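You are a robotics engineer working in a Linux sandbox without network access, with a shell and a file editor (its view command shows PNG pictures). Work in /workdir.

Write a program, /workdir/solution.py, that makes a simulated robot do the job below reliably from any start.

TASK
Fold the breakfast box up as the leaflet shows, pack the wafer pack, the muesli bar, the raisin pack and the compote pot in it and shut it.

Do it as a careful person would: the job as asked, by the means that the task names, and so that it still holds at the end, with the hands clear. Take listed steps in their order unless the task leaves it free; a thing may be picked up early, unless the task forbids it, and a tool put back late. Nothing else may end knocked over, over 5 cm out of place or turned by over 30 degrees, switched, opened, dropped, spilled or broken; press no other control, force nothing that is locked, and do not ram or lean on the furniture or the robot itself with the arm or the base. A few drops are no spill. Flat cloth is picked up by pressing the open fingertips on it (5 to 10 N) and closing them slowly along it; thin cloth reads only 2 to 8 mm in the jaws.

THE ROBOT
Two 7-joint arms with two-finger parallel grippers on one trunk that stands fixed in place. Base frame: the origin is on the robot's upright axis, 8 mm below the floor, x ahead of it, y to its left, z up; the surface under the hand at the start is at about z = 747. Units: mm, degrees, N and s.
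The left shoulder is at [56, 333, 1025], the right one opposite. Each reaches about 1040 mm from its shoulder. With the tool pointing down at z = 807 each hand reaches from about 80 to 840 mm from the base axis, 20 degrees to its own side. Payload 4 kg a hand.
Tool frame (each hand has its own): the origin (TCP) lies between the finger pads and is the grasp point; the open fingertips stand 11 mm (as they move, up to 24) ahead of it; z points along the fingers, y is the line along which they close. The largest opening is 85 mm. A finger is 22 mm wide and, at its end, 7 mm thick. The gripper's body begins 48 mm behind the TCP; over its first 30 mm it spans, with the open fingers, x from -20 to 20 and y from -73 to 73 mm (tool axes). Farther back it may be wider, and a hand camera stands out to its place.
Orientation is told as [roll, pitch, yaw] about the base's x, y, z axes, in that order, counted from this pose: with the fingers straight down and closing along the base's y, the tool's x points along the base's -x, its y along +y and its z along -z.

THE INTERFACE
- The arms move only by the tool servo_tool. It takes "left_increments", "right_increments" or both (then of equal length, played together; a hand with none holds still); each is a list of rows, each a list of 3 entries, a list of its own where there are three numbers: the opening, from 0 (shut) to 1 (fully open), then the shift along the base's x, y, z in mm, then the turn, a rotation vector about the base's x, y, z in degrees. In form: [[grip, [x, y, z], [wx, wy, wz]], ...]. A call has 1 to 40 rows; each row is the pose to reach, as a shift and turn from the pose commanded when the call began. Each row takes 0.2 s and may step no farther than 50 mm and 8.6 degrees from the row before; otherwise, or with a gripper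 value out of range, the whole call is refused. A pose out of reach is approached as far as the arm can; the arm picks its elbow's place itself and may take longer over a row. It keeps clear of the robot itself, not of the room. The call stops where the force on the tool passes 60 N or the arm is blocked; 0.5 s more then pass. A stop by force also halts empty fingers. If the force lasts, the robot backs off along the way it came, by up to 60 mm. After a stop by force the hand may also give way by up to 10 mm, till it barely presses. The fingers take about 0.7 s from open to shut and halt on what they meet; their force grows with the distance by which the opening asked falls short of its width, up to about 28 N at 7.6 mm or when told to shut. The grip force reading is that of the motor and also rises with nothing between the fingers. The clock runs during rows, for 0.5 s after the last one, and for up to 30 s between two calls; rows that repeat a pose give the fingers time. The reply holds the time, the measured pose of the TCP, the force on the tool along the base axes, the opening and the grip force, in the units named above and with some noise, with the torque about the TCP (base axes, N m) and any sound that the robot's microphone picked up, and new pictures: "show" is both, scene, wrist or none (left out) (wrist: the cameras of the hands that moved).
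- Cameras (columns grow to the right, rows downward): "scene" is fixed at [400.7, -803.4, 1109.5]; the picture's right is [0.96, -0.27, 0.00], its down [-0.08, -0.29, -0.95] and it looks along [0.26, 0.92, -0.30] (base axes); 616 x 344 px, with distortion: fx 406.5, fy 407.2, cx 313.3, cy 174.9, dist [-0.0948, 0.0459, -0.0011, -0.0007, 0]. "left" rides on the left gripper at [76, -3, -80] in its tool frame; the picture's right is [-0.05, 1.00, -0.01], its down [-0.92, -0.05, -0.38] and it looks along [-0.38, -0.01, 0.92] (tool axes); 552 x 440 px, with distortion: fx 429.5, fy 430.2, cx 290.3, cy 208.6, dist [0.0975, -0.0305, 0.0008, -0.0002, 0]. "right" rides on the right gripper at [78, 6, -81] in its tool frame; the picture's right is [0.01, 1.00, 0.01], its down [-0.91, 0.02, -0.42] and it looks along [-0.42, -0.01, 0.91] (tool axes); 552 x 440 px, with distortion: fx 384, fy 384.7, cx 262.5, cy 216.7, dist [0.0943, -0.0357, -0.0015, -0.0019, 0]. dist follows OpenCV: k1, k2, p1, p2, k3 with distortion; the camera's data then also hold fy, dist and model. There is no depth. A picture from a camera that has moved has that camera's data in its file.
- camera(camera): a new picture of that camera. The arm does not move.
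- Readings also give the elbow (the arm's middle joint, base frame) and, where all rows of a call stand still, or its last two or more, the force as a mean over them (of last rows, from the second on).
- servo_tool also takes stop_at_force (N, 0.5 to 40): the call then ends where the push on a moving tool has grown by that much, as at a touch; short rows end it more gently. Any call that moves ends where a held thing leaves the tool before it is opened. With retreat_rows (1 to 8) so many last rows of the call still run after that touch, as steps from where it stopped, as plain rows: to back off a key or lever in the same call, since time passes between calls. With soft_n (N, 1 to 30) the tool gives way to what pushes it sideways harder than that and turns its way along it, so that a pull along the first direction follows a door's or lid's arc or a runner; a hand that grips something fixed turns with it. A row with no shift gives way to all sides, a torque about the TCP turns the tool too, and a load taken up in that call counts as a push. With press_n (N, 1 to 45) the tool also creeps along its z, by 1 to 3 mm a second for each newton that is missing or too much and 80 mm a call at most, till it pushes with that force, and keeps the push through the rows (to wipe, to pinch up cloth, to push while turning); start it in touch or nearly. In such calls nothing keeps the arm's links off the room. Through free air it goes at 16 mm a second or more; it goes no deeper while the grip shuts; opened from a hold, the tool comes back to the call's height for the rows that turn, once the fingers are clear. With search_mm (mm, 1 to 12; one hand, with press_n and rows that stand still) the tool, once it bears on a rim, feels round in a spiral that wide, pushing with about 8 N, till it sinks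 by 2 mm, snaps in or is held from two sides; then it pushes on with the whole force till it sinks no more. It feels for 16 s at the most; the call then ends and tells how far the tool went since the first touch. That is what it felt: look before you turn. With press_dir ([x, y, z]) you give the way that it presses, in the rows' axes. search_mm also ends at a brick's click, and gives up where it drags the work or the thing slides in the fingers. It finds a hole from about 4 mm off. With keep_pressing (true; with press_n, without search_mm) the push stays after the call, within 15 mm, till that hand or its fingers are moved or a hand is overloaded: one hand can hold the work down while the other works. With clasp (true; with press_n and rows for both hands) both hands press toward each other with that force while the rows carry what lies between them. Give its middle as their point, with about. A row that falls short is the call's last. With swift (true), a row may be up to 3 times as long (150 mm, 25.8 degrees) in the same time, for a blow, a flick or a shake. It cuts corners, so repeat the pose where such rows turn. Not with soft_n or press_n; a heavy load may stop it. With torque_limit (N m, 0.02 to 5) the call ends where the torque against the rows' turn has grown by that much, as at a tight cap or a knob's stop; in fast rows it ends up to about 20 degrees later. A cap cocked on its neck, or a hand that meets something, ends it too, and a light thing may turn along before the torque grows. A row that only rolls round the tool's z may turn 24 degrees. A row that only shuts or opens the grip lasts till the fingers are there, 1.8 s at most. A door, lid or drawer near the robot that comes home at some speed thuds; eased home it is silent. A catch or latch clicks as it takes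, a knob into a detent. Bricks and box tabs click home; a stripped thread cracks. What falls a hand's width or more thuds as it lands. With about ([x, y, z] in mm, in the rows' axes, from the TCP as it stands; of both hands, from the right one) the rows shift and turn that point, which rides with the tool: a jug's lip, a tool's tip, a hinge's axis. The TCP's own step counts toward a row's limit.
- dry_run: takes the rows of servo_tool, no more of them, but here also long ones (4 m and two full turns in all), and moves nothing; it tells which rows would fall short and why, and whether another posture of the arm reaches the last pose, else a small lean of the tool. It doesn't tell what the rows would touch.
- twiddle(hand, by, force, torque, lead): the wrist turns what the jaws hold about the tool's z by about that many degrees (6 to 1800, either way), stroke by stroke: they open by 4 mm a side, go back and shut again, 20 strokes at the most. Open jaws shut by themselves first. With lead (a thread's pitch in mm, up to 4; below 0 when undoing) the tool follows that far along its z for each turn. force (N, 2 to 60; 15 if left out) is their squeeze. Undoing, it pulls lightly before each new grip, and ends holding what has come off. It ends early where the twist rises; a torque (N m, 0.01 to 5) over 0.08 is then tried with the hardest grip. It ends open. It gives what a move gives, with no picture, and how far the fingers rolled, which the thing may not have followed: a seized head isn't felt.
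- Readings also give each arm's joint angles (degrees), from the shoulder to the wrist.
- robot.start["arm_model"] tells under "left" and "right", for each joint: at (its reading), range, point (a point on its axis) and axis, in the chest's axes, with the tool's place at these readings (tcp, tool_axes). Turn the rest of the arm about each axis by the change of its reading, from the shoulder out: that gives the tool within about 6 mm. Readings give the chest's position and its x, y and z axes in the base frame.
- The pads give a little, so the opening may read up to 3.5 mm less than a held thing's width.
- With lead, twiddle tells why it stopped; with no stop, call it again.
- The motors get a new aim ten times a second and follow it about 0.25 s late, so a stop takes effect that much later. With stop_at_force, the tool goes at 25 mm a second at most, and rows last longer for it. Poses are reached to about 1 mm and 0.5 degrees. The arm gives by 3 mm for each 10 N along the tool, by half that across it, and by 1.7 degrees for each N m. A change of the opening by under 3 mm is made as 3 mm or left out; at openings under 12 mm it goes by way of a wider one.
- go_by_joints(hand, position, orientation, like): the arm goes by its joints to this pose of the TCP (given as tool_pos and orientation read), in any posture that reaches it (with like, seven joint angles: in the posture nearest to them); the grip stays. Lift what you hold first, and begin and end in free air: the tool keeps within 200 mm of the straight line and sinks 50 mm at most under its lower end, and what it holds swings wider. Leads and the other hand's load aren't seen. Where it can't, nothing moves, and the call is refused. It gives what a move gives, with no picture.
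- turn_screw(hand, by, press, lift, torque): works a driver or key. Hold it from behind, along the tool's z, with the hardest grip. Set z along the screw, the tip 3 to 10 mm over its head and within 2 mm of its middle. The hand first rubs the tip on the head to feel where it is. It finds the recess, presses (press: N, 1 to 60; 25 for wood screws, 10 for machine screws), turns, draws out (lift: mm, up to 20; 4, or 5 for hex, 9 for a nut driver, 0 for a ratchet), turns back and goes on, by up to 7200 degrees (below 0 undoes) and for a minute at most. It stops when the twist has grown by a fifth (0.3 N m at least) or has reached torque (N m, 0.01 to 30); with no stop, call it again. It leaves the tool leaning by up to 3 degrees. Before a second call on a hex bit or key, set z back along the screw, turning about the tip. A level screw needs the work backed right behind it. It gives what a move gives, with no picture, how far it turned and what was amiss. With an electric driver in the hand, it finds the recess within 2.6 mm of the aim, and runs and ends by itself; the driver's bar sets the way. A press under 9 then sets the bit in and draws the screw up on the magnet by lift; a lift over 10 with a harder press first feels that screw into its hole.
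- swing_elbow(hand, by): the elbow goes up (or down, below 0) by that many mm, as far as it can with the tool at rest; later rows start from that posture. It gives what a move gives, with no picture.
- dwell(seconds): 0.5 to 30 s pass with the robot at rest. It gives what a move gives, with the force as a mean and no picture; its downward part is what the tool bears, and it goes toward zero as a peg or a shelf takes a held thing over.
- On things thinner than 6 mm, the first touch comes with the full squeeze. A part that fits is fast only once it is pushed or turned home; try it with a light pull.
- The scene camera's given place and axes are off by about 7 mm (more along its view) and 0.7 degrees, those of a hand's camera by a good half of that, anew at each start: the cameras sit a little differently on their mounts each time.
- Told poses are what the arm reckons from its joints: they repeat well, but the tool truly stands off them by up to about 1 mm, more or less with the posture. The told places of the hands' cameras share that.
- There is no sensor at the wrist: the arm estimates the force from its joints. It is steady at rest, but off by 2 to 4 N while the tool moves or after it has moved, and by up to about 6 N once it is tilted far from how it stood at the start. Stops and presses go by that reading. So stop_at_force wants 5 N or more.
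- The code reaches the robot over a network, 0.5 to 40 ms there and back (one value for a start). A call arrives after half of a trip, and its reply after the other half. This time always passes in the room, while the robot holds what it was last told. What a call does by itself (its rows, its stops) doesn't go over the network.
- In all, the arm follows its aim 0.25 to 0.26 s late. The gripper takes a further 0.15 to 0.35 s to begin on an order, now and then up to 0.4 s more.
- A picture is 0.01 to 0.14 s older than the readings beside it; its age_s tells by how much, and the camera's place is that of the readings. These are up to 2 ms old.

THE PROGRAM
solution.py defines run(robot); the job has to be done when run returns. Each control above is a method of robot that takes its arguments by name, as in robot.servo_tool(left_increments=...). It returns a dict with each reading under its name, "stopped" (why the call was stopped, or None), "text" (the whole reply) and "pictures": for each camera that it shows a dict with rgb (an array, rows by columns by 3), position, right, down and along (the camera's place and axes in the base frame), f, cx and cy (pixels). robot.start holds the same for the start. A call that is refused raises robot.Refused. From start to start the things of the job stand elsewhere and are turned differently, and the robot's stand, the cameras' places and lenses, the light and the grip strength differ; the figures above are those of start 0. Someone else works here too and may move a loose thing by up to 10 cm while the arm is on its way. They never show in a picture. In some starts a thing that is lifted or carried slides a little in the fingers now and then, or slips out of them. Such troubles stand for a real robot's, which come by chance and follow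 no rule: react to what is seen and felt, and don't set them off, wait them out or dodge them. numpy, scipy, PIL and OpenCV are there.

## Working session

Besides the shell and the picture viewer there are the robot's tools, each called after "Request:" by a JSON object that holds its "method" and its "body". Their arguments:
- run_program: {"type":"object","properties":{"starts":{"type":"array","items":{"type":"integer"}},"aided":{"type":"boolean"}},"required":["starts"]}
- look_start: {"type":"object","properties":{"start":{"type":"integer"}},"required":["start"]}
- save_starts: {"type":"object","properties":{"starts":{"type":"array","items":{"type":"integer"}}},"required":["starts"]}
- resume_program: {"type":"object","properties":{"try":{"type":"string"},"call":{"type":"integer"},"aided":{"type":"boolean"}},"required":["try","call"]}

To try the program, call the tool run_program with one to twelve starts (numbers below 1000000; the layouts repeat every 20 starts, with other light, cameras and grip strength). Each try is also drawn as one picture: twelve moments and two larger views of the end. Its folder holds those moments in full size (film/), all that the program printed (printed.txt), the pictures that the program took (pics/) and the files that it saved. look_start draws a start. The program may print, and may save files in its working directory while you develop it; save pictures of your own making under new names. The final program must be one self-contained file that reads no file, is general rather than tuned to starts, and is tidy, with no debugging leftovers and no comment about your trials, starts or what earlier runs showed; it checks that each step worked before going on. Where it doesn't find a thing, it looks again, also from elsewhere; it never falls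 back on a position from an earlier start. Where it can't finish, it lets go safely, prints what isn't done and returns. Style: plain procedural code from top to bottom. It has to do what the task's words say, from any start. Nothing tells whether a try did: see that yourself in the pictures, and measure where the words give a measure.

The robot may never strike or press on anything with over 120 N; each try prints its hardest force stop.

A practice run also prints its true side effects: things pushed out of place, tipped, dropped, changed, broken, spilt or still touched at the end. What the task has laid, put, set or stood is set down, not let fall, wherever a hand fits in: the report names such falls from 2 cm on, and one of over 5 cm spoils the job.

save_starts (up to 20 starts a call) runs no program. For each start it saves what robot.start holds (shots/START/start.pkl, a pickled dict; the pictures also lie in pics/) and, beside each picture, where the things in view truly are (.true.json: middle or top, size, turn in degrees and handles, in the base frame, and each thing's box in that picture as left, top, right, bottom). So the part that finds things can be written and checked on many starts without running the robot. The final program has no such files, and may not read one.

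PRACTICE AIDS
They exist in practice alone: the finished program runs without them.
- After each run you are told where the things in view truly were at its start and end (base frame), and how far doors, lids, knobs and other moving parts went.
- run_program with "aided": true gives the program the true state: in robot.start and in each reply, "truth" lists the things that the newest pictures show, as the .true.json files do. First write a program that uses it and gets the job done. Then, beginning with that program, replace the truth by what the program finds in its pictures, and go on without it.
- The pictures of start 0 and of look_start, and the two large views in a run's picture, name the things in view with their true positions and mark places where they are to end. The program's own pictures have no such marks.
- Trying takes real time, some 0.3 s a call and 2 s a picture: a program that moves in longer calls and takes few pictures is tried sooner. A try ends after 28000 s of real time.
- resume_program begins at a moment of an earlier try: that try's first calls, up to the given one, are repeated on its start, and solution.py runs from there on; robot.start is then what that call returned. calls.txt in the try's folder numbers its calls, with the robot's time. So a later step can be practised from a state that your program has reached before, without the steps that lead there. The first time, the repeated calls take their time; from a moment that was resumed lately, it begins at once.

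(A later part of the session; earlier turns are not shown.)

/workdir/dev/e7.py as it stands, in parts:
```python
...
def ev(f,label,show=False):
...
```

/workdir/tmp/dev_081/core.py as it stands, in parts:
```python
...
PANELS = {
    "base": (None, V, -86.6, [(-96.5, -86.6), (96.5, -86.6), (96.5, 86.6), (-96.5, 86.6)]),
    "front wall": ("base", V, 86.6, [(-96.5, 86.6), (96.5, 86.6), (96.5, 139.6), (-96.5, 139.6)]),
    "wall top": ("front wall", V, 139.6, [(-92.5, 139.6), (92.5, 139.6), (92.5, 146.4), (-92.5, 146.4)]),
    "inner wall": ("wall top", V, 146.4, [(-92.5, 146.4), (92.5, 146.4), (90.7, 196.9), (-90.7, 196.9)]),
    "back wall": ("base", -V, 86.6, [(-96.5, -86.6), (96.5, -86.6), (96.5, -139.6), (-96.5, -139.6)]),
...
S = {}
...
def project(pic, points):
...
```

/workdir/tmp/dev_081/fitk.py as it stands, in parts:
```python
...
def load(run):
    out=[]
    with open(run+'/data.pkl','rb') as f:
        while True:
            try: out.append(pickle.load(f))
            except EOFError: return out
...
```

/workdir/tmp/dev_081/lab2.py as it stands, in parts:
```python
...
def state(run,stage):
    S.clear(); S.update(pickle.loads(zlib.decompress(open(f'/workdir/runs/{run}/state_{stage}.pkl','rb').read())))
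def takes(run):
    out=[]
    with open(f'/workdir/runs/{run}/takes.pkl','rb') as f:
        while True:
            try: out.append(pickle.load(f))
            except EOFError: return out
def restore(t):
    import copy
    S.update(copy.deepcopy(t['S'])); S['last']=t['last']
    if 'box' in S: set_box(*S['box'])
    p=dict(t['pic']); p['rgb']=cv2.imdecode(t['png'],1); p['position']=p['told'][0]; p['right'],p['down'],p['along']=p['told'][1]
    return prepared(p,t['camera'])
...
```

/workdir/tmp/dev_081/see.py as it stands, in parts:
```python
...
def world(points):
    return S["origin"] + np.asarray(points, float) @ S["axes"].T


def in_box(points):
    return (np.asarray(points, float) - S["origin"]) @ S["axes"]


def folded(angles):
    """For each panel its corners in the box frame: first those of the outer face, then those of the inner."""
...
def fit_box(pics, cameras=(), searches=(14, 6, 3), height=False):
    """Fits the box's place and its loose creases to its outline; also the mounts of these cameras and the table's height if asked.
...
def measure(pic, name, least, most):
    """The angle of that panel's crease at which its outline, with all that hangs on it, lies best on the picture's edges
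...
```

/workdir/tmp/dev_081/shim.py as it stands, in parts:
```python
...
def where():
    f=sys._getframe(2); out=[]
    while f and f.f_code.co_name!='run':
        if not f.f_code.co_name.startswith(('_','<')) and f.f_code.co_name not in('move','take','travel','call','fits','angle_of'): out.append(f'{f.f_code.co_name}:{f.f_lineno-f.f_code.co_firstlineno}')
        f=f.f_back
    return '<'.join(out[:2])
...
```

```bash
cd /workdir && cat dev/e6.py; ./F rim_points panel_pose project contrast sample; grep -n "^PANELS" -A32 solution.py | head -60; ls runs 2>/dev/null | tail -5; ls
```

```text
# collect raw edge/flute samples per angle for each crease measurement, with extra blur
import sys; sys.path.insert(0,'/workdir/dev')
from lab2 import *
import re,os
RANGE={'side':(0,102),'ear':(-30,110),'wall':(0,70),'flap':(0,64),'wing':(0,110)}
out=[]
for run in sys.argv[2:]:
    run=os.path.basename(run); state(run,'survey')
    want={int(m[0]):(m[1],float(m[2]),m[3]) for m in re.findall(r'^a \S+ c(\d+) ([a-z ]+) (-?\d+) true (\S+)',open(f'runs/{run}/log.txt').read(),re.M)}
    TT=takes(run)
    for t in TT:
        if t['call'] not in want: continue
        name,got,true=want[t['call']]; true=float(true) if true!='None' and true_name(name) in t['new'] else None
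        p=restore(t); rng=RANGE[name.split()[-1]]
        measure(p,name,*rng); fit_box([p],searches=(14,6))
        names=[name]
        for other,(parent,*_) in PANELS.items(): names+=[other]*(parent in names)
        ps=[p]+[prepared({**{k:v for k,v in p.items() if k!='slopes'},'position':p['told'][0],'right':p['told'][1][0],'down':p['told'][1][1],'along':p['told'][1][2],'rgb':cv2.GaussianBlur(p['rgb'],(0,0),s)},t['camera']) for s in (0.7,1.2)]
        cards=[card_map(q) for q in ps]; R=[[] for _ in ps]
        A=np.arange(*rng,1.0)
        for a in A:
            S['angles'][name]=a; _,px,nm=rim_points(p,names)
            for q,card,r in zip(ps,cards,R):
                edge=np.max([contrast(q,px+k*nm,nm) for k in (-1.5,-0.5,0.5)],0)
                fl=contrast(q,px-2*nm,nm[:,::-1]*[1,-1])
                r.append(np.c_[edge,fl,sample(card,px-2.5*nm),sample(q['open'],px),px,nm].astype(np.float16))
        out.append(dict(run=run,call=t['call'],name=name,true=true,got=got,A=A,R=R))
pickle.dump(out,open(sys.argv[1],'wb'))
def rim_points(pic, names):
    """Points round these panels' outlines in the picture: as weights on the box's corners, as pixels, and the outward normals."""
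    corners = box_corners()
    flat, each = project(pic, corners).astype(np.float32), np.eye(len(corners))
    weights, ways, first = [], [], 0
    for name, (*_, outline) in PANELS.items():
        ring = first + cv2.convexHull(flat[first:first + 2 * len(outline)], returnPoints=False)[:, 0]
        first += 2 * len(outline)
        for a, b in zip(ring, np.roll(ring, -1)) if name in names else ():
            n = int(np.linalg.norm(corners[b] - corners[a]) / 5)
            weights.append(each[a] + np.outer((np.arange(n) + 0.5) / max(n, 1), each[b] - each[a]))
            ways.append(np.tile(unit(corners[b] - corners[a]), (n, 1)))
    weights = np.vstack(weights)
    pixels = project(pic, weights @ corners)
    way = project(pic, weights @ corners + np.vstack(ways)) - pixels
    return weights, pixels, way[:, ::-1] * [1, -1] / (np.linalg.norm(way, axis=1, keepdims=True) + 1e-9)

16:PANELS = {
17-    "base": (None, V, -86.6, [(-96.5, -86.6), (96.5, -86.6), (96.5, 86.6), (-96.5, 86.6)]),
18-    "front wall": ("base", V, 86.6, [(-96.5, 86.6), (96.5, 86.6), (96.5, 139.6), (-96.5, 139.6)]),
19-    "wall top": ("front wall", V, 139.6, [(-92.5, 139.6), (92.5, 139.6), (92.5, 146.4), (-92.5, 146.4)]),
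20-    "inner wall": ("wall top", V, 146.4, [(-92.5, 146.4), (92.5, 146.4), (90.7, 196.9), (-90.7, 196.9)]),
21-    "back wall": ("base", -V, 86.6, [(-96.5, -86.6), (96.5, -86.6), (96.5, -139.6), (-96.5, -139.6)]),
22-    "lid": ("back wall", -V, 139.6, [(-92.1, -139.6), (92.1, -139.6), (92.1, -302.6), (-92.1, -302.6)]),
23-    "flap": ("lid", -V, 302.6, [(-88, -302.6), (88, -302.6), (75.7, -347.4), (-75.7, -347.4)]),
24-}
25-SIDES = {1: "far", -1: "near"}
26-ENDS = {1: "front", -1: "back"}
27-for s_, side_ in SIDES.items():
28-    PANELS[side_ + " side"] = ("base", s_ * U, 96.5, [(s_ * u_, v_) for u_, v_ in ((96.5, -83.2), (149.5, -83.2), (149.5, 83.2), (96.5, 83.2))])
29-    PANELS[side_ + " tab"] = ("inner wall", V, 196.9, [(s_ * u_, v_) for u_, v_ in ((35, 196.9), (70, 196.9), (69, 199.9), (36, 199.9))])
30-    PANELS[side_ + " wing"] = ("lid", s_ * U, 92.1, [(s_ * u_, v_) for u_, v_ in (
31-        (92.1, -145), (105, -150), (117, -160), (128, -176), (137.5, -195), (137.5, -278), (92.1, -296))])
32-    for t_, end_ in ENDS.items():
33-        PANELS[f"{side_} {end_} ear"] = (side_ + " side", t_ * V, 83.2, [(s_ * u_, t_ * v_) for u_, v_ in (
34-            (99, 83.2), (99, 143.1), (137.7, 143.1), (147.7, 123), (147.7, 83.2))])
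35-
36-# Food: name -> (usual length, width, height; hue of its colour against the table's tint, in degrees).
37-FOOD = {
38-    "wafer pack": ((101, 45.3, 22.5), 180),
39-    "muesli bar": ((105.5, 32.2, 18), 42),
40-    "compote pot": ((52.5, 52.5, 24), -33),
41-    "raisin pack": ((62, 42.1, 20.5), -69),
42-}
43-WAFERS, BAR, POT, RAISINS = FOOD
44-FLOOR = 3.0  # the card's thickness
45-MAP_CORNER, MAP_HALF, MAP_CELL = np.array([100.0, -760.0]), np.array([520.0, 760.0]), 2.0
46-S = {}
47-
48-
090_start366
090_start367
090_start368
090_start369
091_start362
B
C
F
G
L
M
R
T
dev
pics
runs
shots
solution.py
start0
tmpTraceback (most recent call last):
  File "/workdir/./F", line 4, in <module>
    for n in sys.argv[1:]: print(re.search(r'^def '+n+r'\(.*?(?=\n\n\n|\n?\Z)',s,re.S|re.M).group(0)+'\n')
                                 ^^^^^^^^^^^^^^^^^^^^^^^^^^^^^^^^^^^^^^^^^^^^^^^^^^^^^^^^^^^^^^^^
AttributeError: 'NoneType' object has no attribute 'group'
```

```bash
cd /workdir && sed -n 1,420p solution.py
```

```text
import itertools
import re

import numpy as np
import cv2
from scipy.spatial.transform import Rotation as Rot

HANDS = ("left", "right")
DOWN = np.diag([-1.0, 1.0, -1.0])
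JOINT_GIVE = 1e-6 * np.array([0.9, 0.85, 1.6, 1.35, 2.7, 2.5, 2.5])  # rad for each N mm
WRIST = 309.0  # from the wrist's centre to the TCP
U, V, W = np.eye(3)

# The blank in the box frame: panel -> (parent, the way out from its crease, the crease's place that way, outline).
# The base's own angle is that by which the whole box is rocked back.
PANELS = {
    "base": (None, V, -86.6, [(-96.5, -86.6), (96.5, -86.6), (96.5, 86.6), (-96.5, 86.6)]),
    "front wall": ("base", V, 86.6, [(-96.5, 86.6), (96.5, 86.6), (96.5, 139.6), (-96.5, 139.6)]),
    "wall top": ("front wall", V, 139.6, [(-92.5, 139.6), (92.5, 139.6), (92.5, 146.4), (-92.5, 146.4)]),
    "inner wall": ("wall top", V, 146.4, [(-92.5, 146.4), (92.5, 146.4), (90.7, 196.9), (-90.7, 196.9)]),
    "back wall": ("base", -V, 86.6, [(-96.5, -86.6), (96.5, -86.6), (96.5, -139.6), (-96.5, -139.6)]),
    "lid": ("back wall", -V, 139.6, [(-92.1, -139.6), (92.1, -139.6), (92.1, -302.6), (-92.1, -302.6)]),
    "flap": ("lid", -V, 302.6, [(-88, -302.6), (88, -302.6), (75.7, -347.4), (-75.7, -347.4)]),
}
SIDES = {1: "far", -1: "near"}
ENDS = {1: "front", -1: "back"}
for s_, side_ in SIDES.items():
    PANELS[side_ + " side"] = ("base", s_ * U, 96.5, [(s_ * u_, v_) for u_, v_ in ((96.5, -83.2), (149.5, -83.2), (149.5, 83.2), (96.5, 83.2))])
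    PANELS[side_ + " tab"] = ("inner wall", V, 196.9, [(s_ * u_, v_) for u_, v_ in ((35, 196.9), (70, 196.9), (69, 199.9), (36, 199.9))])
    PANELS[side_ + " wing"] = ("lid", s_ * U, 92.1, [(s_ * u_, v_) for u_, v_ in (
        (92.1, -145), (105, -150), (117, -160), (128, -176), (137.5, -195), (137.5, -278), (92.1, -296))])
    for t_, end_ in ENDS.items():
        PANELS[f"{side_} {end_} ear"] = (side_ + " side", t_ * V, 83.2, [(s_ * u_, t_ * v_) for u_, v_ in (
            (99, 83.2), (99, 143.1), (137.7, 143.1), (147.7, 123), (147.7, 83.2))])

# Food: name -> (usual length, width, height; hue of its colour against the table's tint, in degrees).
FOOD = {
    "wafer pack": ((101, 45.3, 22.5), 180),
    "muesli bar": ((105.5, 32.2, 18), 42),
    "compote pot": ((52.5, 52.5, 24), -33),
    "raisin pack": ((62, 42.1, 20.5), -69),
}
WAFERS, BAR, POT, RAISINS = FOOD
FLOOR = 3.0  # the card's thickness
MAP_CORNER, MAP_HALF, MAP_CELL = np.array([100.0, -760.0]), np.array([520.0, 760.0]), 2.0
S = {}


def unit(v):
    v = np.asarray(v, float)
    return v / np.linalg.norm(v)


def rot(axis, degrees):
    return Rot.from_rotvec(unit(axis) * np.radians(degrees)).as_matrix()


def told_pose(reply, hand):
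    axes = Rot.from_euler("xyz", reply[hand + "_orientation"], degrees=True).as_matrix() @ DOWN
    return np.array(reply[hand + "_tool_pos"], float), axes


def begin(robot):
    S.update(robot=robot, start=robot.start, last=robot.start, cmd={}, fix={h: np.zeros(6) for h in HANDS},
             grey={}, brown={}, angles={}, locked=[], food={}, held=None, table=742.0)
    for h in HANDS:
        S["cmd"][h] = (*told_pose(robot.start, h), min(85.0, robot.start[h + "_opening"]))


def resync(hand):
    S["cmd"][hand] = (*told_pose(S["last"], hand), S["cmd"][hand][2])


def between(a, b, t):
    turn = Rot.from_matrix(b[1] @ a[1].T).as_rotvec()
    return a[0] + (b[0] - a[0]) * t, Rot.from_rotvec(turn * t).as_matrix() @ a[1], a[2] + (b[2] - a[2]) * t


def split_up(paths, step, turn):
    """For each hand the rows from its commanded pose along its path, none longer than step (mm) or turn (degrees)."""
    rows, at = {h: [] for h in paths}, S["cmd"]
    for k in range(max(len(p) for p in paths.values())):
        to = {h: p[min(k, len(p) - 1)] for h, p in paths.items()}
        n = 1
        for h in paths:
            angle = np.degrees(Rot.from_matrix(to[h][1] @ at[h][1].T).magnitude())
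            n = max(n, int(np.ceil(np.linalg.norm(to[h][0] - at[h][0]) / step - 1e-6)), int(np.ceil(angle / turn - 1e-6)))
        for h in paths:
            rows[h] += [between(at[h], to[h], (i + 1) / n) for i in range(n)]
        at = to
    return rows


def move(paths, step=30.0, turn=7.0, hold=0, carrying=False, **options):
    """paths: hand -> (tcp, axes, opening mm), or a list of them; lists of equal length are played together.
    It goes on past rows that are out of reach and, unless carrying, past card that slides out of the fingers."""
    rows = split_up({h: (p if isinstance(p, list) else [p]) for h, p in paths.items()}, step, turn)
    rows = {h: r + r[-1:] * hold for h, r in rows.items()}
    for _ in range(12):
        call = {}
        for h in rows:
            p0, r0, _ = S["cmd"][h]
            call[h + "_increments"] = [
                [float(np.clip(g / 85.0, 0, 1)), (p - p0).tolist(), np.degrees(Rot.from_matrix(r @ r0.T).as_rotvec()).tolist()]
                for p, r, g in rows[h][:40]]
        reply = S["last"] = S["robot"].servo_tool(**call, **options)
        short = re.findall(r"(left|right) hand out of reach.*?row (\d+)", reply["text"])
        ends = re.findall(r"row (\d+)", reply["stopped"])[:1] if reply["stopped"] else [row for _, row in short]
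        done = max(map(int, ends), default=1 if reply["stopped"] else 40)
        S["cmd"].update({h: rows[h][:done][-1] for h in rows})
        for h in HANDS if reply["stopped"] else [h for h, _ in short]:
            resync(h)
        if reply["stopped"] and (carrying or "left the tool" not in reply["stopped"]):
            break
        rows = split_up({h: r[done - bool(reply["stopped"]):] for h, r in rows.items()}, step, turn)
        if not any(rows.values()):
            break
    return reply


def wait(seconds):
    S["last"] = S["robot"].dwell(seconds=seconds)
    return S["last"]


def tool_axes(z, x):
    z = unit(z)
    x = unit(np.asarray(x, float) - z * np.dot(x, z))
    return np.column_stack([x, np.cross(z, x), z])


def tip_reach(opening):
    """How far the fingertips stand ahead of the TCP."""
    return 11.0 - 44.0 + np.sqrt(57.5 ** 2 - (37.0 - (85.0 - opening) / 2) ** 2)


def project(pic, points):
    axes = np.array([pic["right"], pic["down"], pic["along"]], float)
    c = (np.asarray(points, float) - np.asarray(pic["position"], float)) @ axes.T
    depth = np.maximum(c[..., 2], 1e-3)
    x, y = c[..., 0] / depth, c[..., 1] / depth
    k1, k2, p1, p2, k3 = pic.get("dist", np.zeros(5))
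    r2 = np.minimum(x * x + y * y, 1.3)
    radial = 1 + r2 * (k1 + r2 * (k2 + r2 * k3))
    u = x * radial + 2 * p1 * x * y + p2 * (r2 + 2 * x * x)
    v = y * radial + p1 * (r2 + 2 * y * y) + 2 * p2 * x * y
    return np.stack([pic["f"] * u + pic["cx"], pic.get("fy", pic["f"]) * v + pic["cy"]], -1)


def arm_frames(hand, joints):
    """TCP, tool axes, joint points and joint axes (base frame) at these joint angles."""
    start = S["start"]
    model = start["arm_model"][hand]
    chest = np.array(start["chest axes"], float).T
    turn, shift = chest, np.array(start["chest position"], float)
    points, axes = [], []
    for at, point, axis, q in zip(model["at"], np.array(model["point"]), np.array(model["axis"]), joints):
        points.append(turn @ point + shift)
        axes.append(turn @ axis)
        step = rot(axis, q - at)
        shift = shift + turn @ (point - step @ point)
        turn = turn @ step
    return turn @ np.array(model["tcp"]) + shift, turn @ np.array(model["tool_axes"]).T, np.array(points), np.array(axes)


def jacobian(tcp, points, axes):
    return np.vstack([np.cross(axes, tcp - points).T, axes.T])


def solve_arm(hand, pose, seed):
    """Joint angles near seed that reach the pose with some play in every joint, or None."""
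    limits = np.array(S["start"]["arm_model"][hand]["range"], float) + [4, -4]
    limits[3, 0] = 14
    q = np.clip(np.array(seed, float), *limits.T)
    weight = np.array([1, 1, 1, 300, 300, 300.0])
    for _ in range(60):
        tcp, axes, points, joint_axes = arm_frames(hand, q)
        error = np.r_[pose[0] - tcp, Rot.from_matrix(pose[1] @ axes.T).as_rotvec()] * weight
        if np.linalg.norm(error) < 0.5:
            return q
        jac = jacobian(tcp, points, joint_axes) * weight[:, None]
        step = np.degrees(jac.T @ np.linalg.solve(jac @ jac.T + 200 * np.eye(6), error))
        q = np.clip(q + step * min(1, 20 / np.abs(step).max()), *limits.T)
    return None


def easy_posture(hand, pose):
    """An elbow-up posture that reaches the pose, with the wrist's last joint far from its ends."""
    side = 1 if hand == "left" else -1
    shoulder = np.array(S["start"]["arm_model"][hand]["point"][1])
    wrist = pose[0] - WRIST * pose[1][:, 2] - shoulder
    heading = np.degrees(np.arctan2(wrist[1], wrist[0]))
    seed = np.array([-side * (heading + 12 * side), 35, 22 * side, 75, -12 * side, 72, 0.0])
    axes = arm_frames(hand, seed)[1]
    seed[6] = np.degrees(np.arctan2(pose[1][:, 0] @ axes[:, 1], pose[1][:, 0] @ axes[:, 0])) * side
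    return solve_arm(hand, pose, seed)


def unwind(hand, pose):
    """Goes to pose by the joints, into an easy posture; where that is refused, the arm stays as it is."""
    angles = Rot.from_matrix(pose[1] @ DOWN).as_euler("xyz", degrees=True)
    try:
        S["last"] = S["robot"].go_by_joints(hand=hand, position=pose[0].tolist(), orientation=angles.tolist(), like=easy_posture(hand, pose).tolist())
    except S["robot"].Refused:
        return
    S["cmd"][hand] = (*pose[:2], S["cmd"][hand][2])


def pushing(hand, pose, force):
    """The pose to command so that the yielding arm stands at pose while its fingertips push with force."""
    joints = S["last"][hand + "_joint angles"]
    solved = solve_arm(hand, pose, joints)
    tcp, _, points, axes = arm_frames(hand, joints if solved is None else solved)
    jac, along = jacobian(tcp, points, axes), pose[1][:, 2]
    load = np.r_[force, np.cross(along * tip_reach(pose[2]), force)]
    give = jac @ (JOINT_GIVE * (jac.T @ load)) + np.r_[0.31 * along * (along @ force), 9e-6 * load[3:]]
    return pose[0] + give[:3], Rot.from_rotvec(give[3:]).as_matrix() @ pose[1], pose[2]


# ---------------------------------------------------------------- pictures

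def robot_balls(own):
    """Balls (centre, radius) that cover both arms as they stand; of the hand own, just the fingers."""
    balls = []
    for hand in HANDS:
        tcp, axes = told_pose(S["last"], hand)
        opening = min(85.0, S["last"][hand + "_opening"])
        local = [(0, s * (opening / 2 + out), tip_reach(opening) - back, r) for s in (-1, 1)
                 for out, back, r in ((5, 5, 15), (6, 16, 15), (7, 28, 15), (16, 48, 26), (18, 70, 28))]
        if hand != own:
            local += [(0, 0, -z, 52) for z in range(80, 320, 33)] + [(78, y, -95, 36) for y in (-30, 0, 30)] + [(-45, 0, -95, 36)]
            wrist, elbow = tcp - WRIST * axes[:, 2], np.array(S["last"][hand + "_elbow"], float)
            balls += [(*(wrist + (elbow - wrist) * t), 62) for t in np.linspace(0, 1, 9)]
        balls += [(*(tcp + axes @ b[:3]), b[3]) for b in local]
    return np.array(balls)


def corrected(pic):
    """The picture with its camera shifted (mm) and turned (mrad), in the camera's own axes, as it was found to sit."""
    (position, axes), fix = pic["told"], S["fix"][pic["camera"]]
    right, down, along = cv2.Rodrigues(np.asarray(fix[3:], float) / 1000)[0] @ axes
    return {**pic, "position": position + fix[:3] @ axes, "right": right, "down": down, "along": along}


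def prepared(pic, camera):
    axes = np.array([pic["right"], pic["down"], pic["along"]], float)
    pic = {**pic, "camera": camera, "told": (np.array(pic["position"], float), axes)}
    rgb = cv2.GaussianBlur(pic["rgb"].astype(np.float32), (0, 0), 0.7) + 12
    r, g, b = np.log(rgb).transpose(2, 0, 1)
    pic["tint"], pic["light"] = np.dstack([r - b, g - (r + b) / 2]), np.log(rgb.mean(2))
    rows, cols = r.shape
    grid = np.dstack(np.meshgrid(np.arange(1.5, cols, 4), np.arange(1.5, rows, 4)))
    balls = robot_balls(camera)
    to_ball = balls[:, :3] - pic["told"][0]
    far = np.linalg.norm(to_ball, axis=1)
    hit = rays(pic, grid.reshape(-1, 2)) @ to_ball.T > np.sqrt(np.maximum(far ** 2 - balls[:, 3] ** 2, 1))
    pic["open"] = cv2.resize((~hit.any(1)).reshape(grid.shape[:2]).astype(np.float32), (cols, rows))
    pic["open"][[0, 1, -2, -1]] = pic["open"][:, [0, 1, -2, -1]] = 0
    return corrected(pic)


def take(camera):
    return prepared(S["robot"].camera(camera=camera)["pictures"][camera], camera)


def rays(pic, pixels):
    matrix = np.array([[pic["f"], 0, pic["cx"]], [0, pic.get("fy", pic["f"]), pic["cy"]], [0, 0, 1]], float)
    flat = cv2.undistortPoints(np.asarray(pixels, float)[:, None], matrix, np.array(pic.get("dist", np.zeros(5)), float))[:, 0]
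    out = np.c_[flat, np.ones(len(flat))] @ np.array([pic["right"], pic["down"], pic["along"]], float)
    return out / np.linalg.norm(out, axis=1, keepdims=True)


def sample(image, pixels):
    pixels = np.asarray(pixels, np.float32)
    if pixels.ndim == 2:
        return sample(image, pixels[None])[0]
    return cv2.remap(image, pixels[..., 0], pixels[..., 1], cv2.INTER_LINEAR, borderValue=0)


def level_grid(middle, half, cell, z):
    xs, ys = (middle[k] + np.arange(-half[k], half[k] + cell / 2, cell) for k in (0, 1))
    return np.dstack([*np.meshgrid(xs, ys, indexing="ij"), np.full((len(xs), len(ys)), z)])


def learn_table_tint(pics):
    """The commonest tint on the work top, for each camera: all colours are told against it."""
    grid = level_grid((600, 0), (220, 560), 5, S["table"])
    for camera in {p["camera"] for p in pics}:
        tints = []
        for pic in (p for p in pics if p["camera"] == camera):
            pixels = project(pic, grid)
            tints.append(sample(cv2.blur(pic["tint"], (3, 3)), pixels)[(sample(pic["open"], pixels) > 0.99) & (sample(pic["light"], pixels) > 4.2)])
        tints = np.vstack(tints)
        tints = tints[tints[:, 0] < np.percentile(tints[:, 0], 15) + 0.15]
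        S["grey"][camera] = np.median(tints, 0)


def tint(pic):
    return pic["tint"] - S["grey"][pic["camera"]].astype(np.float32)


def learn_card_tint(pics):
    for camera in HANDS:
        warm = []
        for pic in (corrected(p) for p in pics if p["camera"] == camera):
            card = draw_solids(pic["light"].shape, [project(pic, world(c)) for c in folded({}).values()])
            warm.append(tint(pic)[..., 0][card * pic["open"] > 0.9])
        S["brown"][camera] = np.median(np.concatenate(warm))


def card_map(pic):
    """About 1 on brown card and 0 on the table."""
    warm, green = tint(pic).transpose(2, 0, 1)
    return np.clip(np.minimum(warm / S["brown"].get(pic["camera"], 0.34), 1.15) - 6 * np.maximum(np.abs(green - 0.15 * warm) - 0.12, 0), 0, None).astype(np.float32)


# ---------------------------------------------------------------- the box

def set_box(x, y, yaw):
    """The box frame: u away from the robot, v toward the front wall, w up from the table."""
    v = np.array([-np.sin(np.radians(yaw)), np.cos(np.radians(yaw)), 0])
    S["box"] = np.array([x, y, yaw], float)
    S["origin"], S["axes"] = np.array([x, y, S["table"]]), np.column_stack([np.cross(v, W) * np.sign(v[1] or 1), v, W])
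    S["front"], S["back"] = HANDS if v[1] >= 0 else HANDS[::-1]


def world(points):
    return S["origin"] + np.asarray(points, float) @ S["axes"].T


def in_box(points):
    return (np.asarray(points, float) - S["origin"]) @ S["axes"]


def folded(angles):
    """For each panel its corners in the box frame: first those of the outer face, then those of the inner."""
    frames, corners = {None: (np.eye(3), np.zeros(3))}, {}
    angles = {**angles, "back wall": max(angles.get("back wall", 0), angles.get("base", 0))}
    for name, (parent, out, at, outline) in PANELS.items():
        turn, shift = frames[parent]
        if angles.get(name):
            step, pivot = rot(np.cross(out, W), angles[name]), out * at + 1.5 * W
            turn, shift = turn @ step, shift + turn @ (pivot - step @ pivot)
        frames[name] = turn, shift
        corners[name] = np.array([(*p, w) for w in (0, 3) for p in outline]) @ turn.T + shift
    return corners


def draw_solids(shape, solids):
    mask = np.zeros(shape, np.float32)
    for pixels in solids:
        cv2.fillConvexPoly(mask, cv2.convexHull(np.round(np.clip(pixels, -2000, 2000) * 16).astype(np.int32)), 1, shift=4)
    return mask


def outline_matches(pic, search):
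    """Points of the box's outline, each with the pixel nearby where the card really ends and the normal; and how many are in view."""
    mask = draw_solids(pic["light"].shape, [project(pic, world(c)) for c in folded(S["angles"]).values()])
    weights, pixels, normals = rim_points(pic, PANELS)
    steps = np.arange(-search - 3, search + 3.1, 0.5)
    lines = pixels[:, None] + steps[:, None] * normals[:, None]
    beyond = pixels[:, None] + np.array([2, 3, 5, 8])[:, None] * normals[:, None]
    seen = (sample(mask, beyond).max(1) < 0.5) & (sample(pic["open"], lines).min(1) > 0.9)
    mean = cv2.blur(sample(card_map(pic), lines), (5, 1))
    inner, outer = mean[:, 3:-9], mean[:, 9:-3]
    drop = inner - outer
    k = np.clip((drop * (1 - 0.3 * (steps[6:-6] / search) ** 2)).argmax(1), 1, drop.shape[1] - 2)
    i = np.arange(len(k))
    a, b, c = drop[i, k - 1], drop[i, k], drop[i, k + 1]
    offset = steps[k + 6] + 0.5 * np.clip((c - a) / (2 * np.maximum(2 * b - a - c, 1e-3)), -1, 1)
    good = seen & (b > 0.3) & (outer[i, k] < 0.5)
    return weights[good], (pixels + offset[:, None] * normals)[good], normals[good], (good | seen & over_table(pic, pixels)).sum()


def fit_box(pics, cameras=(), searches=(14, 6, 3), height=False):
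    """Fits the box's place and its loose creases to its outline; also the mounts of these cameras and the table's height if asked.
    Gives the share of the outline that was found where it should be, or 0 if too little of it is in view."""
    loose = [name for name, angle in S["angles"].items() if abs(angle) > 3 and name not in S["locked"]]
    expected = np.r_[S["box"], S["table"], [S["angles"][name] for name in loose], np.zeros(6 * len(cameras))]
    stiff = np.r_[0.1, 0.1, 0.3, 0.1, [0.3] * len(loose), [0.6, 0.6, 0.6, 0.3, 0.3, 0.3] * len(cameras)]
    x = np.concatenate([expected[:4 + len(loose)], *[S["fix"][c] for c in cameras]])

    def misses(x):
        S["table"] = x[3] if height else expected[3]
        set_box(*x[:3])
        S["angles"].update(zip(loose, x[4:]))
        S["fix"].update(zip(cameras, x[4 + len(loose):].reshape(-1, 6).copy()))
        corners = box_corners()
        return np.concatenate([((project(corrected(p), m[0] @ corners) - m[1]) * m[2]).sum(1) for p, m in zip(pics, matches)])

    for search in searches:
        matches = [outline_matches(corrected(p), search) for p in pics]
        if sum(len(m[0]) for m in matches) < 25:
            return 0.0
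        for _ in range(4):
            slopes = np.column_stack([misses(x + 0.01 * e) for e in np.eye(len(x))])
            off = misses(x)
            weight = 1 / np.sqrt(1 + (off / (search / 5)) ** 2)
            slopes = np.vstack([(slopes - off[:, None]) / 0.01 * weight[:, None], np.diag(stiff)])
            x = x - np.linalg.lstsq(slopes, np.r_[off * weight, stiff * (x - expected)], rcond=None)[0]
        off = misses(x)
    doubt = np.sqrt(np.diag(np.linalg.inv(slopes.T @ slopes))[:3]) * [1, 1, 2.5]
    return (doubt.max() < 1 or bool(cameras)) * (np.abs(off) < 1.5).sum() / sum(m[3] for m in matches)


def box_corners():
    return world(np.vstack(list(folded(S["angles"]).values())))


def rim_points(pic, names):
    """Points round these panels' outlines in the picture: as weights on the box's corners, as pixels, and the outward normals."""
    corners = box_corners()
    flat, each = project(pic, corners).astype(np.float32), np.eye(len(corners))
    weights, ways, first = [], [], 0
    for name, (*_, outline) in PANELS.items():
        ring = first + cv2.convexHull(flat[first:first + 2 * len(outline)], returnPoints=False)[:, 0]
        first += 2 * len(outline)
        for a, b in zip(ring, np.roll(ring, -1)) if name in names else ():
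            n = int(np.linalg.norm(corners[b] - corners[a]) / 5)
            weights.append(each[a] + np.outer((np.arange(n) + 0.5) / max(n, 1), each[b] - each[a]))
```

```bash
cd /workdir && cat > dev/e9.py <<'E'
import sys; sys.path.insert(0,'/workdir/dev')
from lab2 import *
import re,os
RANGE={'side':(0,102),'ear':(-30,110),'wall':(0,70),'flap':(0,64),'wing':(0,110)}
D=pickle.load(open(sys.argv[1],'rb'))
runs=sorted({d['run'] for d in D})
for run in runs:
    state(run,'survey'); TT={t['call']:t for t in takes(run)}
    for d in D:
        if d['run']!=run: continue
        t=TT[d['call']]; name=d['name']
        p=restore(t); rng=RANGE[name.split()[-1]]
        measure(p,name,*rng); fit_box([p],searches=(14,6))
        _,out,place,outline=PANELS[name]
        c=world(folded(S['angles'])[name]); n=len(outline); c=(c[:n]+c[n:])/2
        d['hinge']=project(p,c[abs(np.array(outline)@out[:2]-place)<.1])
        d['cam']=in_box(p['position'])
pickle.dump(D,open(sys.argv[1],'wb'))
E
(python3 dev/e9.py tmp/m1.pkl & python3 dev/e9.py tmp/m2.pkl; wait) 2>&1 | tail; nproc
```

```text
2
```

```bash
cd /workdir && cat > dev/e10.py <<'E'
import sys; sys.path.insert(0,'/workdir/dev')
from e7 import *
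for d in D:
    a,b=d['hinge'][0],d['hinge'][-1]; n=(b-a)[::-1]*[1,-1]; n/=np.linalg.norm(n)
    d['R']=[[np.c_[r,abs((r[:,4:6].astype(float)-a)@n)] for r in R] for R in d['R']]
import collections
c=collections.defaultdict(list)
for d in D: c[d['name']].append(np.r_[d['cam'],d['true'] if d['true'] is not None else np.nan])
for k,v in c.items(): print(k,np.nanmin(v,0).round(),np.nanmax(v,0).round())
def mk(lo,hi,floor):
    return lambda r:((( np.minimum(r[:,0]/.08,1)+np.minimum(r[:,1]/.04,1))*(r[:,2]>.4)-.5)@(r[:,3]*np.clip((r[:,8]-lo)/(hi-lo),floor,1)))
for a in [(3,3.1,0),(5,5.1,0),(4,4.1,.5),(0,6,0),(0,8,0.3)]:
    ev(mk(*a),str(a))
E
python3 dev/e10.py
```

```text
far side [ 79. 149. 351.  84.] [148. 206. 392.  86.]
near side [  84. -207.  354.   84.] [ 147. -159.  396.   87.]
far back ear [  84. -215.  356.   83.] [ 146. -168.  396.   91.]
near back ear [  84. -216.  356.   82.] [ 147. -169.  396.   91.]
near front ear [ 79. 157. 353.  82.] [147. 216. 392.  84.]
far front ear [ 79. 158. 353.  82.] [146. 215. 392.  84.]
front wall [ 79. 148. 353.  44.] [146. 206. 391.  44.]
back wall [ 78.  58. 353.  30.] [149. 116. 392.  31.]
flap [  80. -504.  356.   51.] [ 145. -456.  397.   57.]
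far wing [  86. -436.  355.   96.] [ 149. -389.  395.  104.]
near wing [  84. -438.  356.   94.] [ 145. -391.  396.   98.]
(3, 3.1, 0)
  back wall   min  0.01 med 0.50 bad  3 err  0.0 | min  0.01 med 0.53 bad  3 err  0.0 | min  0.03 med 0.56 bad  3 err  0.0 87
  far ear     min  0.35 med 0.54 bad  0 err -1.0 | min  0.35 med 0.54 bad  0 err -1.0 | min  0.31 med 0.52 bad  0 err -1.2 62
  far side    min  0.46 med 0.81 bad  0 err  0.4 | min  0.48 med 0.82 bad  0 err  0.4 | min  0.47 med 0.83 bad  0 err  0.5 31
  far wing    min  0.11 med 0.64 bad  0 err -0.4 | min -0.06 med 0.60 bad  1 err -0.5 | min -0.34 med 0.51 bad  4 err -1.5 34
  flap        min  0.54 med 1.18 bad  0 err -1.9 | min  0.53 med 1.23 bad  0 err -2.0 | min  0.55 med 1.23 bad  0 err -2.3 31
  front wall  min -0.28 med 0.44 bad  6 err  0.0 | min -0.31 med 0.36 bad  8 err  0.0 | min -0.63 med 0.14 bad 11 err  0.9 31
  near ear    min  0.39 med 0.69 bad  0 err  1.6 | min  0.40 med 0.68 bad  0 err  1.6 | min  0.40 med 0.66 bad  0 err  0.3 62
  near side   min  0.32 med 0.75 bad  0 err -0.2 | min  0.34 med 0.77 bad  0 err  0.1 | min  0.39 med 0.81 bad  0 err  0.1 31
  near wing   min  0.59 med 0.78 bad  0 err  0.4 | min  0.61 med 0.77 bad  0 err  0.9 | min  0.59 med 0.74 bad  0 err  1.1 30
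(5, 5.1, 0)
  back wall   min  0.01 med 0.50 bad  3 err  0.0 | min  0.01 med 0.53 bad  3 err  0.0 | min  0.03 med 0.57 bad  3 err  0.0 87
  far ear     min  0.37 med 0.57 bad  0 err -1.0 | min  0.37 med 0.57 bad  0 err -1.0 | min  0.34 med 0.56 bad  0 err -1.2 62
  far side    min  0.59 med 0.87 bad  0 err  0.4 | min  0.60 med 0.89 bad  0 err  0.4 | min  0.59 med 0.90 bad  0 err  0.4 31
  far wing    min  0.78 med 1.00 bad  0 err -0.1 | min  0.78 med 1.00 bad  0 err -0.1 | min  0.77 med 1.00 bad  0 err -0.9 34
  flap        min  0.52 med 1.30 bad  0 err -2.0 | min  0.50 med 1.33 bad  0 err -2.0 | min  0.53 med 1.35 bad  0 err -2.3 31
  front wall  min -0.27 med 0.52 bad  4 err  0.0 | min -0.28 med 0.52 bad  7 err  0.0 | min -0.76 med 0.37 bad  7 err  0.0 31
  near ear    min  0.44 med 0.73 bad  0 err  1.9 | min  0.44 med 0.72 bad  0 err  1.9 | min  0.42 med 0.70 bad  0 err  1.2 62
  near side   min  0.33 med 0.78 bad  0 err -0.3 | min  0.34 med 0.80 bad  0 err  0.1 | min  0.39 med 0.84 bad  0 err  0.1 31
  near wing   min  0.60 med 0.87 bad  0 err  0.4 | min  0.61 med 0.87 bad  0 err  0.5 | min  0.60 med 0.84 bad  0 err  1.0 30
(4, 4.1, 0.5)
  back wall   min  0.01 med 0.45 bad  3 err  0.0 | min  0.01 med 0.47 bad  3 err  0.0 | min  0.03 med 0.50 bad  3 err  0.0 87
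  far ear     min  0.31 med 0.46 bad  0 err -1.0 | min  0.31 med 0.47 bad  0 err -1.0 | min  0.27 med 0.46 bad  0 err -1.2 62
  far side    min  0.39 med 0.65 bad  0 err  0.4 | min  0.40 med 0.66 bad  0 err  0.4 | min  0.40 med 0.67 bad  0 err  0.5 31
  far wing    min  0.18 med 0.54 bad  0 err -0.1 | min  0.09 med 0.51 bad  0 err -0.4 | min -0.07 med 0.46 bad  3 err -1.6 34
  flap        min  0.54 med 1.23 bad  0 err -1.8 | min  0.53 med 1.29 bad  0 err -1.9 | min  0.57 med 1.33 bad  0 err -2.2 31
  front wall  min -0.24 med 0.33 bad  5 err  0.0 | min -0.26 med 0.23 bad  7 err  0.0 | min -0.52 med 0.12 bad 11 err  0.9 31
  near ear    min  0.30 med 0.53 bad  0 err  1.2 | min  0.31 med 0.51 bad  0 err  1.1 | min  0.28 med 0.48 bad  0 err -0.4 62
  near side   min  0.28 med 0.65 bad  0 err -0.2 | min  0.30 med 0.62 bad  0 err  0.1 | min  0.33 med 0.64 bad  0 err  0.1 31
  near wing   min  0.49 med 0.61 bad  0 err  0.4 | min  0.50 med 0.61 bad  0 err  0.7 | min  0.46 med 0.57 bad  0 err  1.1 30
(0, 6, 0)
  back wall   min  0.01 med 0.49 bad  3 err  0.0 | min  0.01 med 0.51 bad  3 err  0.0 | min  0.03 med 0.55 bad  3 err  0.0 87
  far ear     min  0.33 med 0.51 bad  0 err -1.0 | min  0.33 med 0.51 bad  0 err -1.1 | min  0.30 med 0.50 bad  0 err -1.2 62
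  far side    min  0.47 med 0.73 bad  0 err  0.1 | min  0.48 med 0.74 bad  0 err  0.3 | min  0.48 med 0.74 bad  0 err  0.4 31
  far wing    min  0.14 med 0.59 bad  0 err -0.2 | min  0.01 med 0.56 bad  0 err -0.4 | min -0.21 med 0.50 bad  3 err -1.6 34
  flap        min  0.53 med 1.21 bad  0 err -2.0 | min  0.52 med 1.27 bad  0 err -2.0 | min  0.55 med 1.27 bad  0 err -2.2 31
  front wall  min -0.25 med 0.42 bad  7 err  0.0 | min -0.26 med 0.29 bad  7 err  0.0 | min -0.60 med 0.16 bad 12 err  1.0 31
  near ear    min  0.36 med 0.62 bad  0 err  1.6 | min  0.37 med 0.61 bad  0 err  1.5 | min  0.36 med 0.59 bad  0 err -0.1 62
  near side   min  0.31 med 0.71 bad  0 err -0.2 | min  0.32 med 0.74 bad  0 err  0.1 | min  0.38 med 0.76 bad  0 err  0.1 31
  near wing   min  0.56 med 0.71 bad  0 err  0.1 | min  0.57 med 0.71 bad  0 err  0.5 | min  0.56 med 0.67 bad  0 err  1.1 30
(0, 8, 0.3)
  back wall   min  0.01 med 0.47 bad  3 err  0.0 | min  0.01 med 0.49 bad  3 err  0.0 | min  0.03 med 0.53 bad  3 err  0.0 87
  far ear     min  0.33 med 0.50 bad  0 err -1.0 | min  0.33 med 0.51 bad  0 err -1.0 | min  0.30 med 0.50 bad  0 err -1.2 62
  far side    min  0.50 med 0.71 bad  0 err -0.4 | min  0.51 med 0.71 bad  0 err  0.1 | min  0.52 med 0.71 bad  0 err  0.4 31
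  far wing    min  0.29 med 0.63 bad  0 err -0.1 | min  0.19 med 0.61 bad  0 err -0.4 | min  0.00 med 0.57 bad  0 err -1.2 34
  flap        min  0.54 med 1.29 bad  0 err -2.0 | min  0.53 med 1.34 bad  0 err -1.9 | min  0.56 med 1.37 bad  0 err -2.2 31
  front wall  min -0.21 med 0.46 bad  3 err  0.0 | min -0.21 med 0.35 bad  7 err  0.0 | min -0.59 med 0.22 bad  8 err  0.0 31
  near ear    min  0.34 med 0.61 bad  0 err  1.7 | min  0.35 med 0.61 bad  0 err  1.6 | min  0.35 med 0.58 bad  0 err  0.3 62
  near side   min  0.30 med 0.70 bad  0 err -0.2 | min  0.32 med 0.68 bad  0 err  0.1 | min  0.37 med 0.71 bad  0 err  0.1 31
  near wing   min  0.52 med 0.71 bad  0 err  0.1 | min  0.53 med 0.70 bad  0 err  0.5 | min  0.52 med 0.68 bad  0 err  1.1 30
```

```bash
cd /workdir && cat > dev/e11.py <<'E'
import sys; sys.path.insert(0,'/workdir/dev')
from e7 import *
for d in D:
    a,b=d['hinge'][0],d['hinge'][-1]; n=(b-a)[::-1]*[1,-1]; n/=np.linalg.norm(n)
    def dist(p):
        t=np.clip((p-a)@(b-a)/((b-a)@(b-a)),0,1); return np.linalg.norm(p-a-t[:,None]*(b-a),axis=1)
    d['R']=[[np.c_[r,abs((r[:,4:6].astype(float)-a)@n),dist(r[:,4:6].astype(float))] for r in R] for R in d['R']]
def ev2(f,label):
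    res=collections.defaultdict(list)
    for d in D:
        true=d['true'] if d['true'] is not None else {'front wall':44}.get(d['name'],d['got'])
        for b,R in enumerate(d['R']):
            sc=np.array([f(r.astype(float)) for r in R]); near=abs(d['A']-true)<=7; far=abs(d['A']-true)>11
            res[d['name'].replace('front ear','ear').replace('back ear','ear'),b].append(((sc[near].max()-sc[far].max()),d['A'][sc.argmax()]-true,d['A'][sc.argmax()]))
    print(label)
    for n in sorted({k[0] for k in res}):
        print(f'  {n:11}',' | '.join(f"min {min(x[0] for x in res[n,b]):5.1f} med {np.median([x[0] for x in res[n,b]]):4.1f} bad {sum(abs(x[1])>7 for x in res[n,b]):2d} err {min(x[1] for x in res[n,b]):3.0f} {max(x[1] for x in res[n,b]):3.0f} lo {min(x[2] for x in res[n,b]):3.0f}" for b in range(3)))
def mk(lo,floor,col):
    return lambda r:((( np.minimum(r[:,0]/.08,1)+np.minimum(r[:,1]/.04,1))*(r[:,2]>.4)-.5)@(r[:,3]*np.where(r[:,col]>lo,1,floor)))
ev2(old,'old')
for a in [(5,0,8),(5,.2,8),(6,.2,8),(5,.2,9)]:
    ev2(mk(*a),str(a))
E
python3 dev/e11.py; grep -n "measure(\|angle_of(" solution.py
```

```text
old
  back wall   min   1.3 med 64.2 bad  3 err  -9   6 lo  22 | min   1.0 med 60.3 bad  3 err  -9   6 lo  22 | min   1.3 med 54.0 bad  3 err  -9   7 lo  22
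  far ear     min   9.9 med 14.5 bad  0 err  -2   3 lo  80 | min   9.1 med 13.9 bad  0 err  -3   3 lo  80 | min   5.4 med 13.0 bad  0 err  -3   1 lo  80
  far side    min  27.4 med 90.4 bad  0 err  -1   3 lo  83 | min  28.9 med 88.3 bad  0 err  -1   3 lo  83 | min  30.6 med 80.4 bad  0 err  -1   3 lo  83
  far wing    min  -6.9 med 17.5 bad  4 err -22   3 lo  82 | min  -9.1 med 14.1 bad  5 err -22   3 lo  82 | min -12.0 med  9.5 bad  7 err -21   2 lo  82
  flap        min  22.3 med 43.4 bad  0 err  -4   6 lo  48 | min  20.8 med 42.4 bad  0 err  -4   6 lo  48 | min  21.9 med 39.9 bad  0 err  -4   6 lo  49
  front wall  min -17.1 med 25.6 bad  7 err  -0  25 lo  44 | min -22.2 med 15.4 bad 10 err  -0  25 lo  44 | min -27.8 med  2.3 bad 14 err  -0  25 lo  44
  near ear    min   6.8 med 11.5 bad  0 err  -2   3 lo  81 | min   3.6 med 10.5 bad  0 err  -3   3 lo  80 | min   1.3 med  8.8 bad  0 err  -3   4 lo  80
  near side   min  23.7 med 57.7 bad  0 err  -2   1 lo  83 | min  20.2 med 57.3 bad  0 err  -2   1 lo  84 | min  13.6 med 44.4 bad  0 err  -2   1 lo  83
  near wing   min  27.7 med 32.9 bad  0 err  -2   3 lo  94 | min  24.6 med 31.0 bad  0 err  -2   3 lo  94 | min  19.3 med 27.4 bad  0 err  -0   3 lo  95
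(5, 0, 8)
  back wall   min   1.4 med 63.0 bad  3 err  -9   6 lo  22 | min   1.1 med 61.1 bad  3 err  -9   6 lo  22 | min   2.6 med 54.8 bad  3 err  -9   7 lo  22
  far ear     min   9.5 med 14.9 bad  0 err  -2   3 lo  80 | min   9.1 med 14.6 bad  0 err  -3   3 lo  80 | min   5.7 med 13.4 bad  0 err  -3   2 lo  80
  far side    min  39.5 med 62.3 bad  0 err  -2   4 lo  83 | min  38.5 med 61.4 bad  0 err  -2   4 lo  83 | min  36.0 med 55.8 bad  0 err  -2   4 lo  83
  far wing    min  17.7 med 33.0 bad  0 err  -3   3 lo  96 | min  13.3 med 29.8 bad  0 err  -3   3 lo  96 | min   8.2 med 22.6 bad  0 err  -4   3 lo  94
  flap        min  18.7 med 40.1 bad  0 err  -4  -1 lo  48 | min  17.3 med 40.1 bad  0 err  -4  -1 lo  48 | min  17.0 med 38.3 bad  0 err  -4  -1 lo  48
  front wall  min -15.1 med 24.8 bad  4 err  -0  25 lo  44 | min -15.4 med 17.3 bad  7 err  -0  25 lo  44 | min -15.8 med  9.3 bad  7 err  -0  25 lo  44
  near ear    min   9.7 med 17.3 bad  0 err  -2   3 lo  81 | min   9.4 med 16.5 bad  0 err  -2   3 lo  81 | min   8.3 med 14.1 bad  0 err  -3   4 lo  80
  near side   min  26.3 med 59.4 bad  0 err  -2   1 lo  83 | min  23.1 med 56.7 bad  0 err  -2   1 lo  83 | min  17.1 med 49.0 bad  0 err  -2   1 lo  83
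  near wing   min  25.7 med 37.1 bad  0 err  -2   3 lo  94 | min  25.5 med 36.1 bad  0 err  -2   3 lo  94 | min  21.8 med 32.7 bad  0 err  -0   3 lo  95
(5, 0.2, 8)
  back wall   min   1.4 med 63.6 bad  3 err  -9   6 lo  22 | min   1.0 med 61.1 bad  3 err  -9   6 lo  22 | min   2.3 med 54.6 bad  3 err  -9   7 lo  22
  far ear     min   9.6 med 14.8 bad  0 err  -2   3 lo  80 | min   9.1 med 14.5 bad  0 err  -3   3 lo  80 | min   5.7 med 13.4 bad  0 err  -3   2 lo  80
  far side    min  40.4 med 64.1 bad  0 err  -2   4 lo  83 | min  41.5 med 63.2 bad  0 err  -2   4 lo  83 | min  39.8 med 58.2 bad  0 err  -2   4 lo  83
  far wing    min  12.7 med 29.8 bad  0 err  -3   3 lo  96 | min   8.7 med 25.9 bad  0 err  -4   3 lo  96 | min   4.3 med 20.2 bad  0 err  -4   2 lo  94
  flap        min  19.4 med 40.4 bad  0 err  -4  -1 lo  48 | min  17.9 med 40.6 bad  0 err  -4  -1 lo  48 | min  17.6 med 38.6 bad  0 err  -4  -1 lo  48
  front wall  min -15.4 med 25.2 bad  4 err  -0  25 lo  44 | min -15.5 med 17.6 bad  7 err  -0  25 lo  44 | min -17.2 med  7.5 bad  8 err  -0  25 lo  44
  near ear    min   9.8 med 16.8 bad  0 err  -2   3 lo  81 | min   9.5 med 16.2 bad  0 err  -2   3 lo  81 | min   7.8 med 14.1 bad  0 err  -3   4 lo  80
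  near side   min  25.8 med 59.7 bad  0 err  -2   1 lo  83 | min  22.5 med 56.6 bad  0 err  -2   1 lo  84 | min  16.4 med 48.4 bad  0 err  -2   1 lo  83
  near wing   min  26.3 med 36.4 bad  0 err  -2   3 lo  94 | min  26.1 med 34.9 bad  0 err  -2   3 lo  94 | min  21.3 med 31.3 bad  0 err  -0   3 lo  95
(6, 0.2, 8)
  back wall   min   1.4 med 63.0 bad  3 err  -9   6 lo  22 | min   1.0 med 61.3 bad  3 err  -9   6 lo  22 | min   2.4 med 55.2 bad  3 err  -9   7 lo  22
  far ear     min  10.0 med 14.8 bad  0 err  -2   3 lo  80 | min   9.2 med 14.6 bad  0 err  -3   3 lo  80 | min   5.7 med 13.5 bad  0 err  -3   2 lo  80
  far side    min  40.8 med 57.5 bad  0 err  -2   4 lo  83 | min  42.0 med 56.0 bad  0 err  -2   4 lo  83 | min  36.2 med 51.4 bad  0 err  -2   4 lo  83
  far wing    min  12.1 med 28.3 bad  0 err  -3   3 lo  96 | min   8.6 med 24.6 bad  0 err  -4   3 lo  96 | min   4.2 med 19.0 bad  0 err  -4   2 lo  94
  flap        min  19.4 med 39.5 bad  0 err  -4  -1 lo  48 | min  17.7 med 39.8 bad  0 err  -4  -1 lo  48 | min  17.7 med 37.9 bad  0 err  -4   0 lo  48
  front wall  min -15.8 med 24.6 bad  3 err  -1  25 lo  43 | min -15.2 med 17.8 bad  5 err  -1  25 lo  43 | min -17.9 med  9.2 bad  7 err  -0  25 lo  44
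  near ear    min   9.1 med 17.0 bad  0 err  -2   3 lo  82 | min   8.9 med 15.9 bad  0 err  -2   3 lo  82 | min   7.5 med 14.1 bad  0 err  -3   3 lo  80
  near side   min  24.4 med 59.3 bad  0 err  -2   1 lo  83 | min  21.3 med 56.5 bad  0 err  -2   1 lo  84 | min  15.5 med 48.5 bad  0 err  -2   1 lo  83
  near wing   min  26.1 med 37.1 bad  0 err  -3   3 lo  93 | min  26.2 med 35.7 bad  0 err  -2   3 lo  94 | min  22.4 med 32.6 bad  0 err  -0   3 lo  94
(5, 0.2, 9)
  back wall   min   1.4 med 63.6 bad  3 err  -9   6 lo  22 | min   1.0 med 61.1 bad  3 err  -9   6 lo  22 | min   2.3 med 54.6 bad  3 err  -9   7 lo  22
  far ear     min   9.6 med 14.5 bad  0 err  -2   3 lo  80 | min   9.1 med 13.9 bad  0 err  -3   3 lo  80 | min   5.6 med 13.1 bad  0 err  -3   2 lo  80
  far side    min  38.8 med 66.8 bad  0 err  -2   4 lo  83 | min  40.1 med 66.7 bad  0 err  -2   4 lo  83 | min  39.5 med 60.8 bad  0 err  -2   4 lo  83
  far wing    min  12.7 med 30.2 bad  0 err  -3   3 lo  96 | min   8.9 med 26.4 bad  0 err  -4   3 lo  94 | min   4.5 med 20.6 bad  0 err  -4   2 lo  94
  flap        min  20.2 med 41.5 bad  0 err  -4  -1 lo  48 | min  18.7 med 41.0 bad  0 err  -4  -1 lo  48 | min  18.0 med 38.7 bad  0 err  -4   0 lo  48
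  front wall  min -14.4 med 27.2 bad  3 err  -0  24 lo  44 | min -13.3 med 19.6 bad  7 err  -0  25 lo  44 | min -17.2 med  9.7 bad  8 err  -0  25 lo  44
  near ear    min   8.6 med 14.5 bad  0 err  -2   3 lo  81 | min   7.2 med 13.7 bad  0 err  -2   3 lo  81 | min   4.8 med 11.6 bad  0 err  -3   4 lo  80
  near side   min  23.0 med 57.7 bad  0 err  -2   1 lo  83 | min  19.4 med 56.2 bad  0 err  -2   1 lo  84 | min  13.0 med 44.3 bad  0 err  -2   1 lo  83
  near wing   min  26.3 med 36.2 bad  0 err  -2   3 lo  94 | min  25.6 med 35.0 bad  0 err  -2   3 lo  94 | min  20.3 med 31.5 bad  0 err  -0   3 lo  95
428:def measure(pic, name, least, most):
1079:                measure(pic, *crease)
1081:                measure(pic, "base", 0, angles["base"] + 8)
1102:def angle_of(name, least, most, end, v):
1220:        rest = angle_of(name, 0, wanted + 14, end, hinge[1] + 45 * end)
1246:        if angle_of(name, -30, 110, end, 60 * end) > 65:
1289:        rest = angle_of("front wall", 0, 60, 1, 50)
1396:    angle = angle_of("back wall", 0, 70, 1, -40)
```

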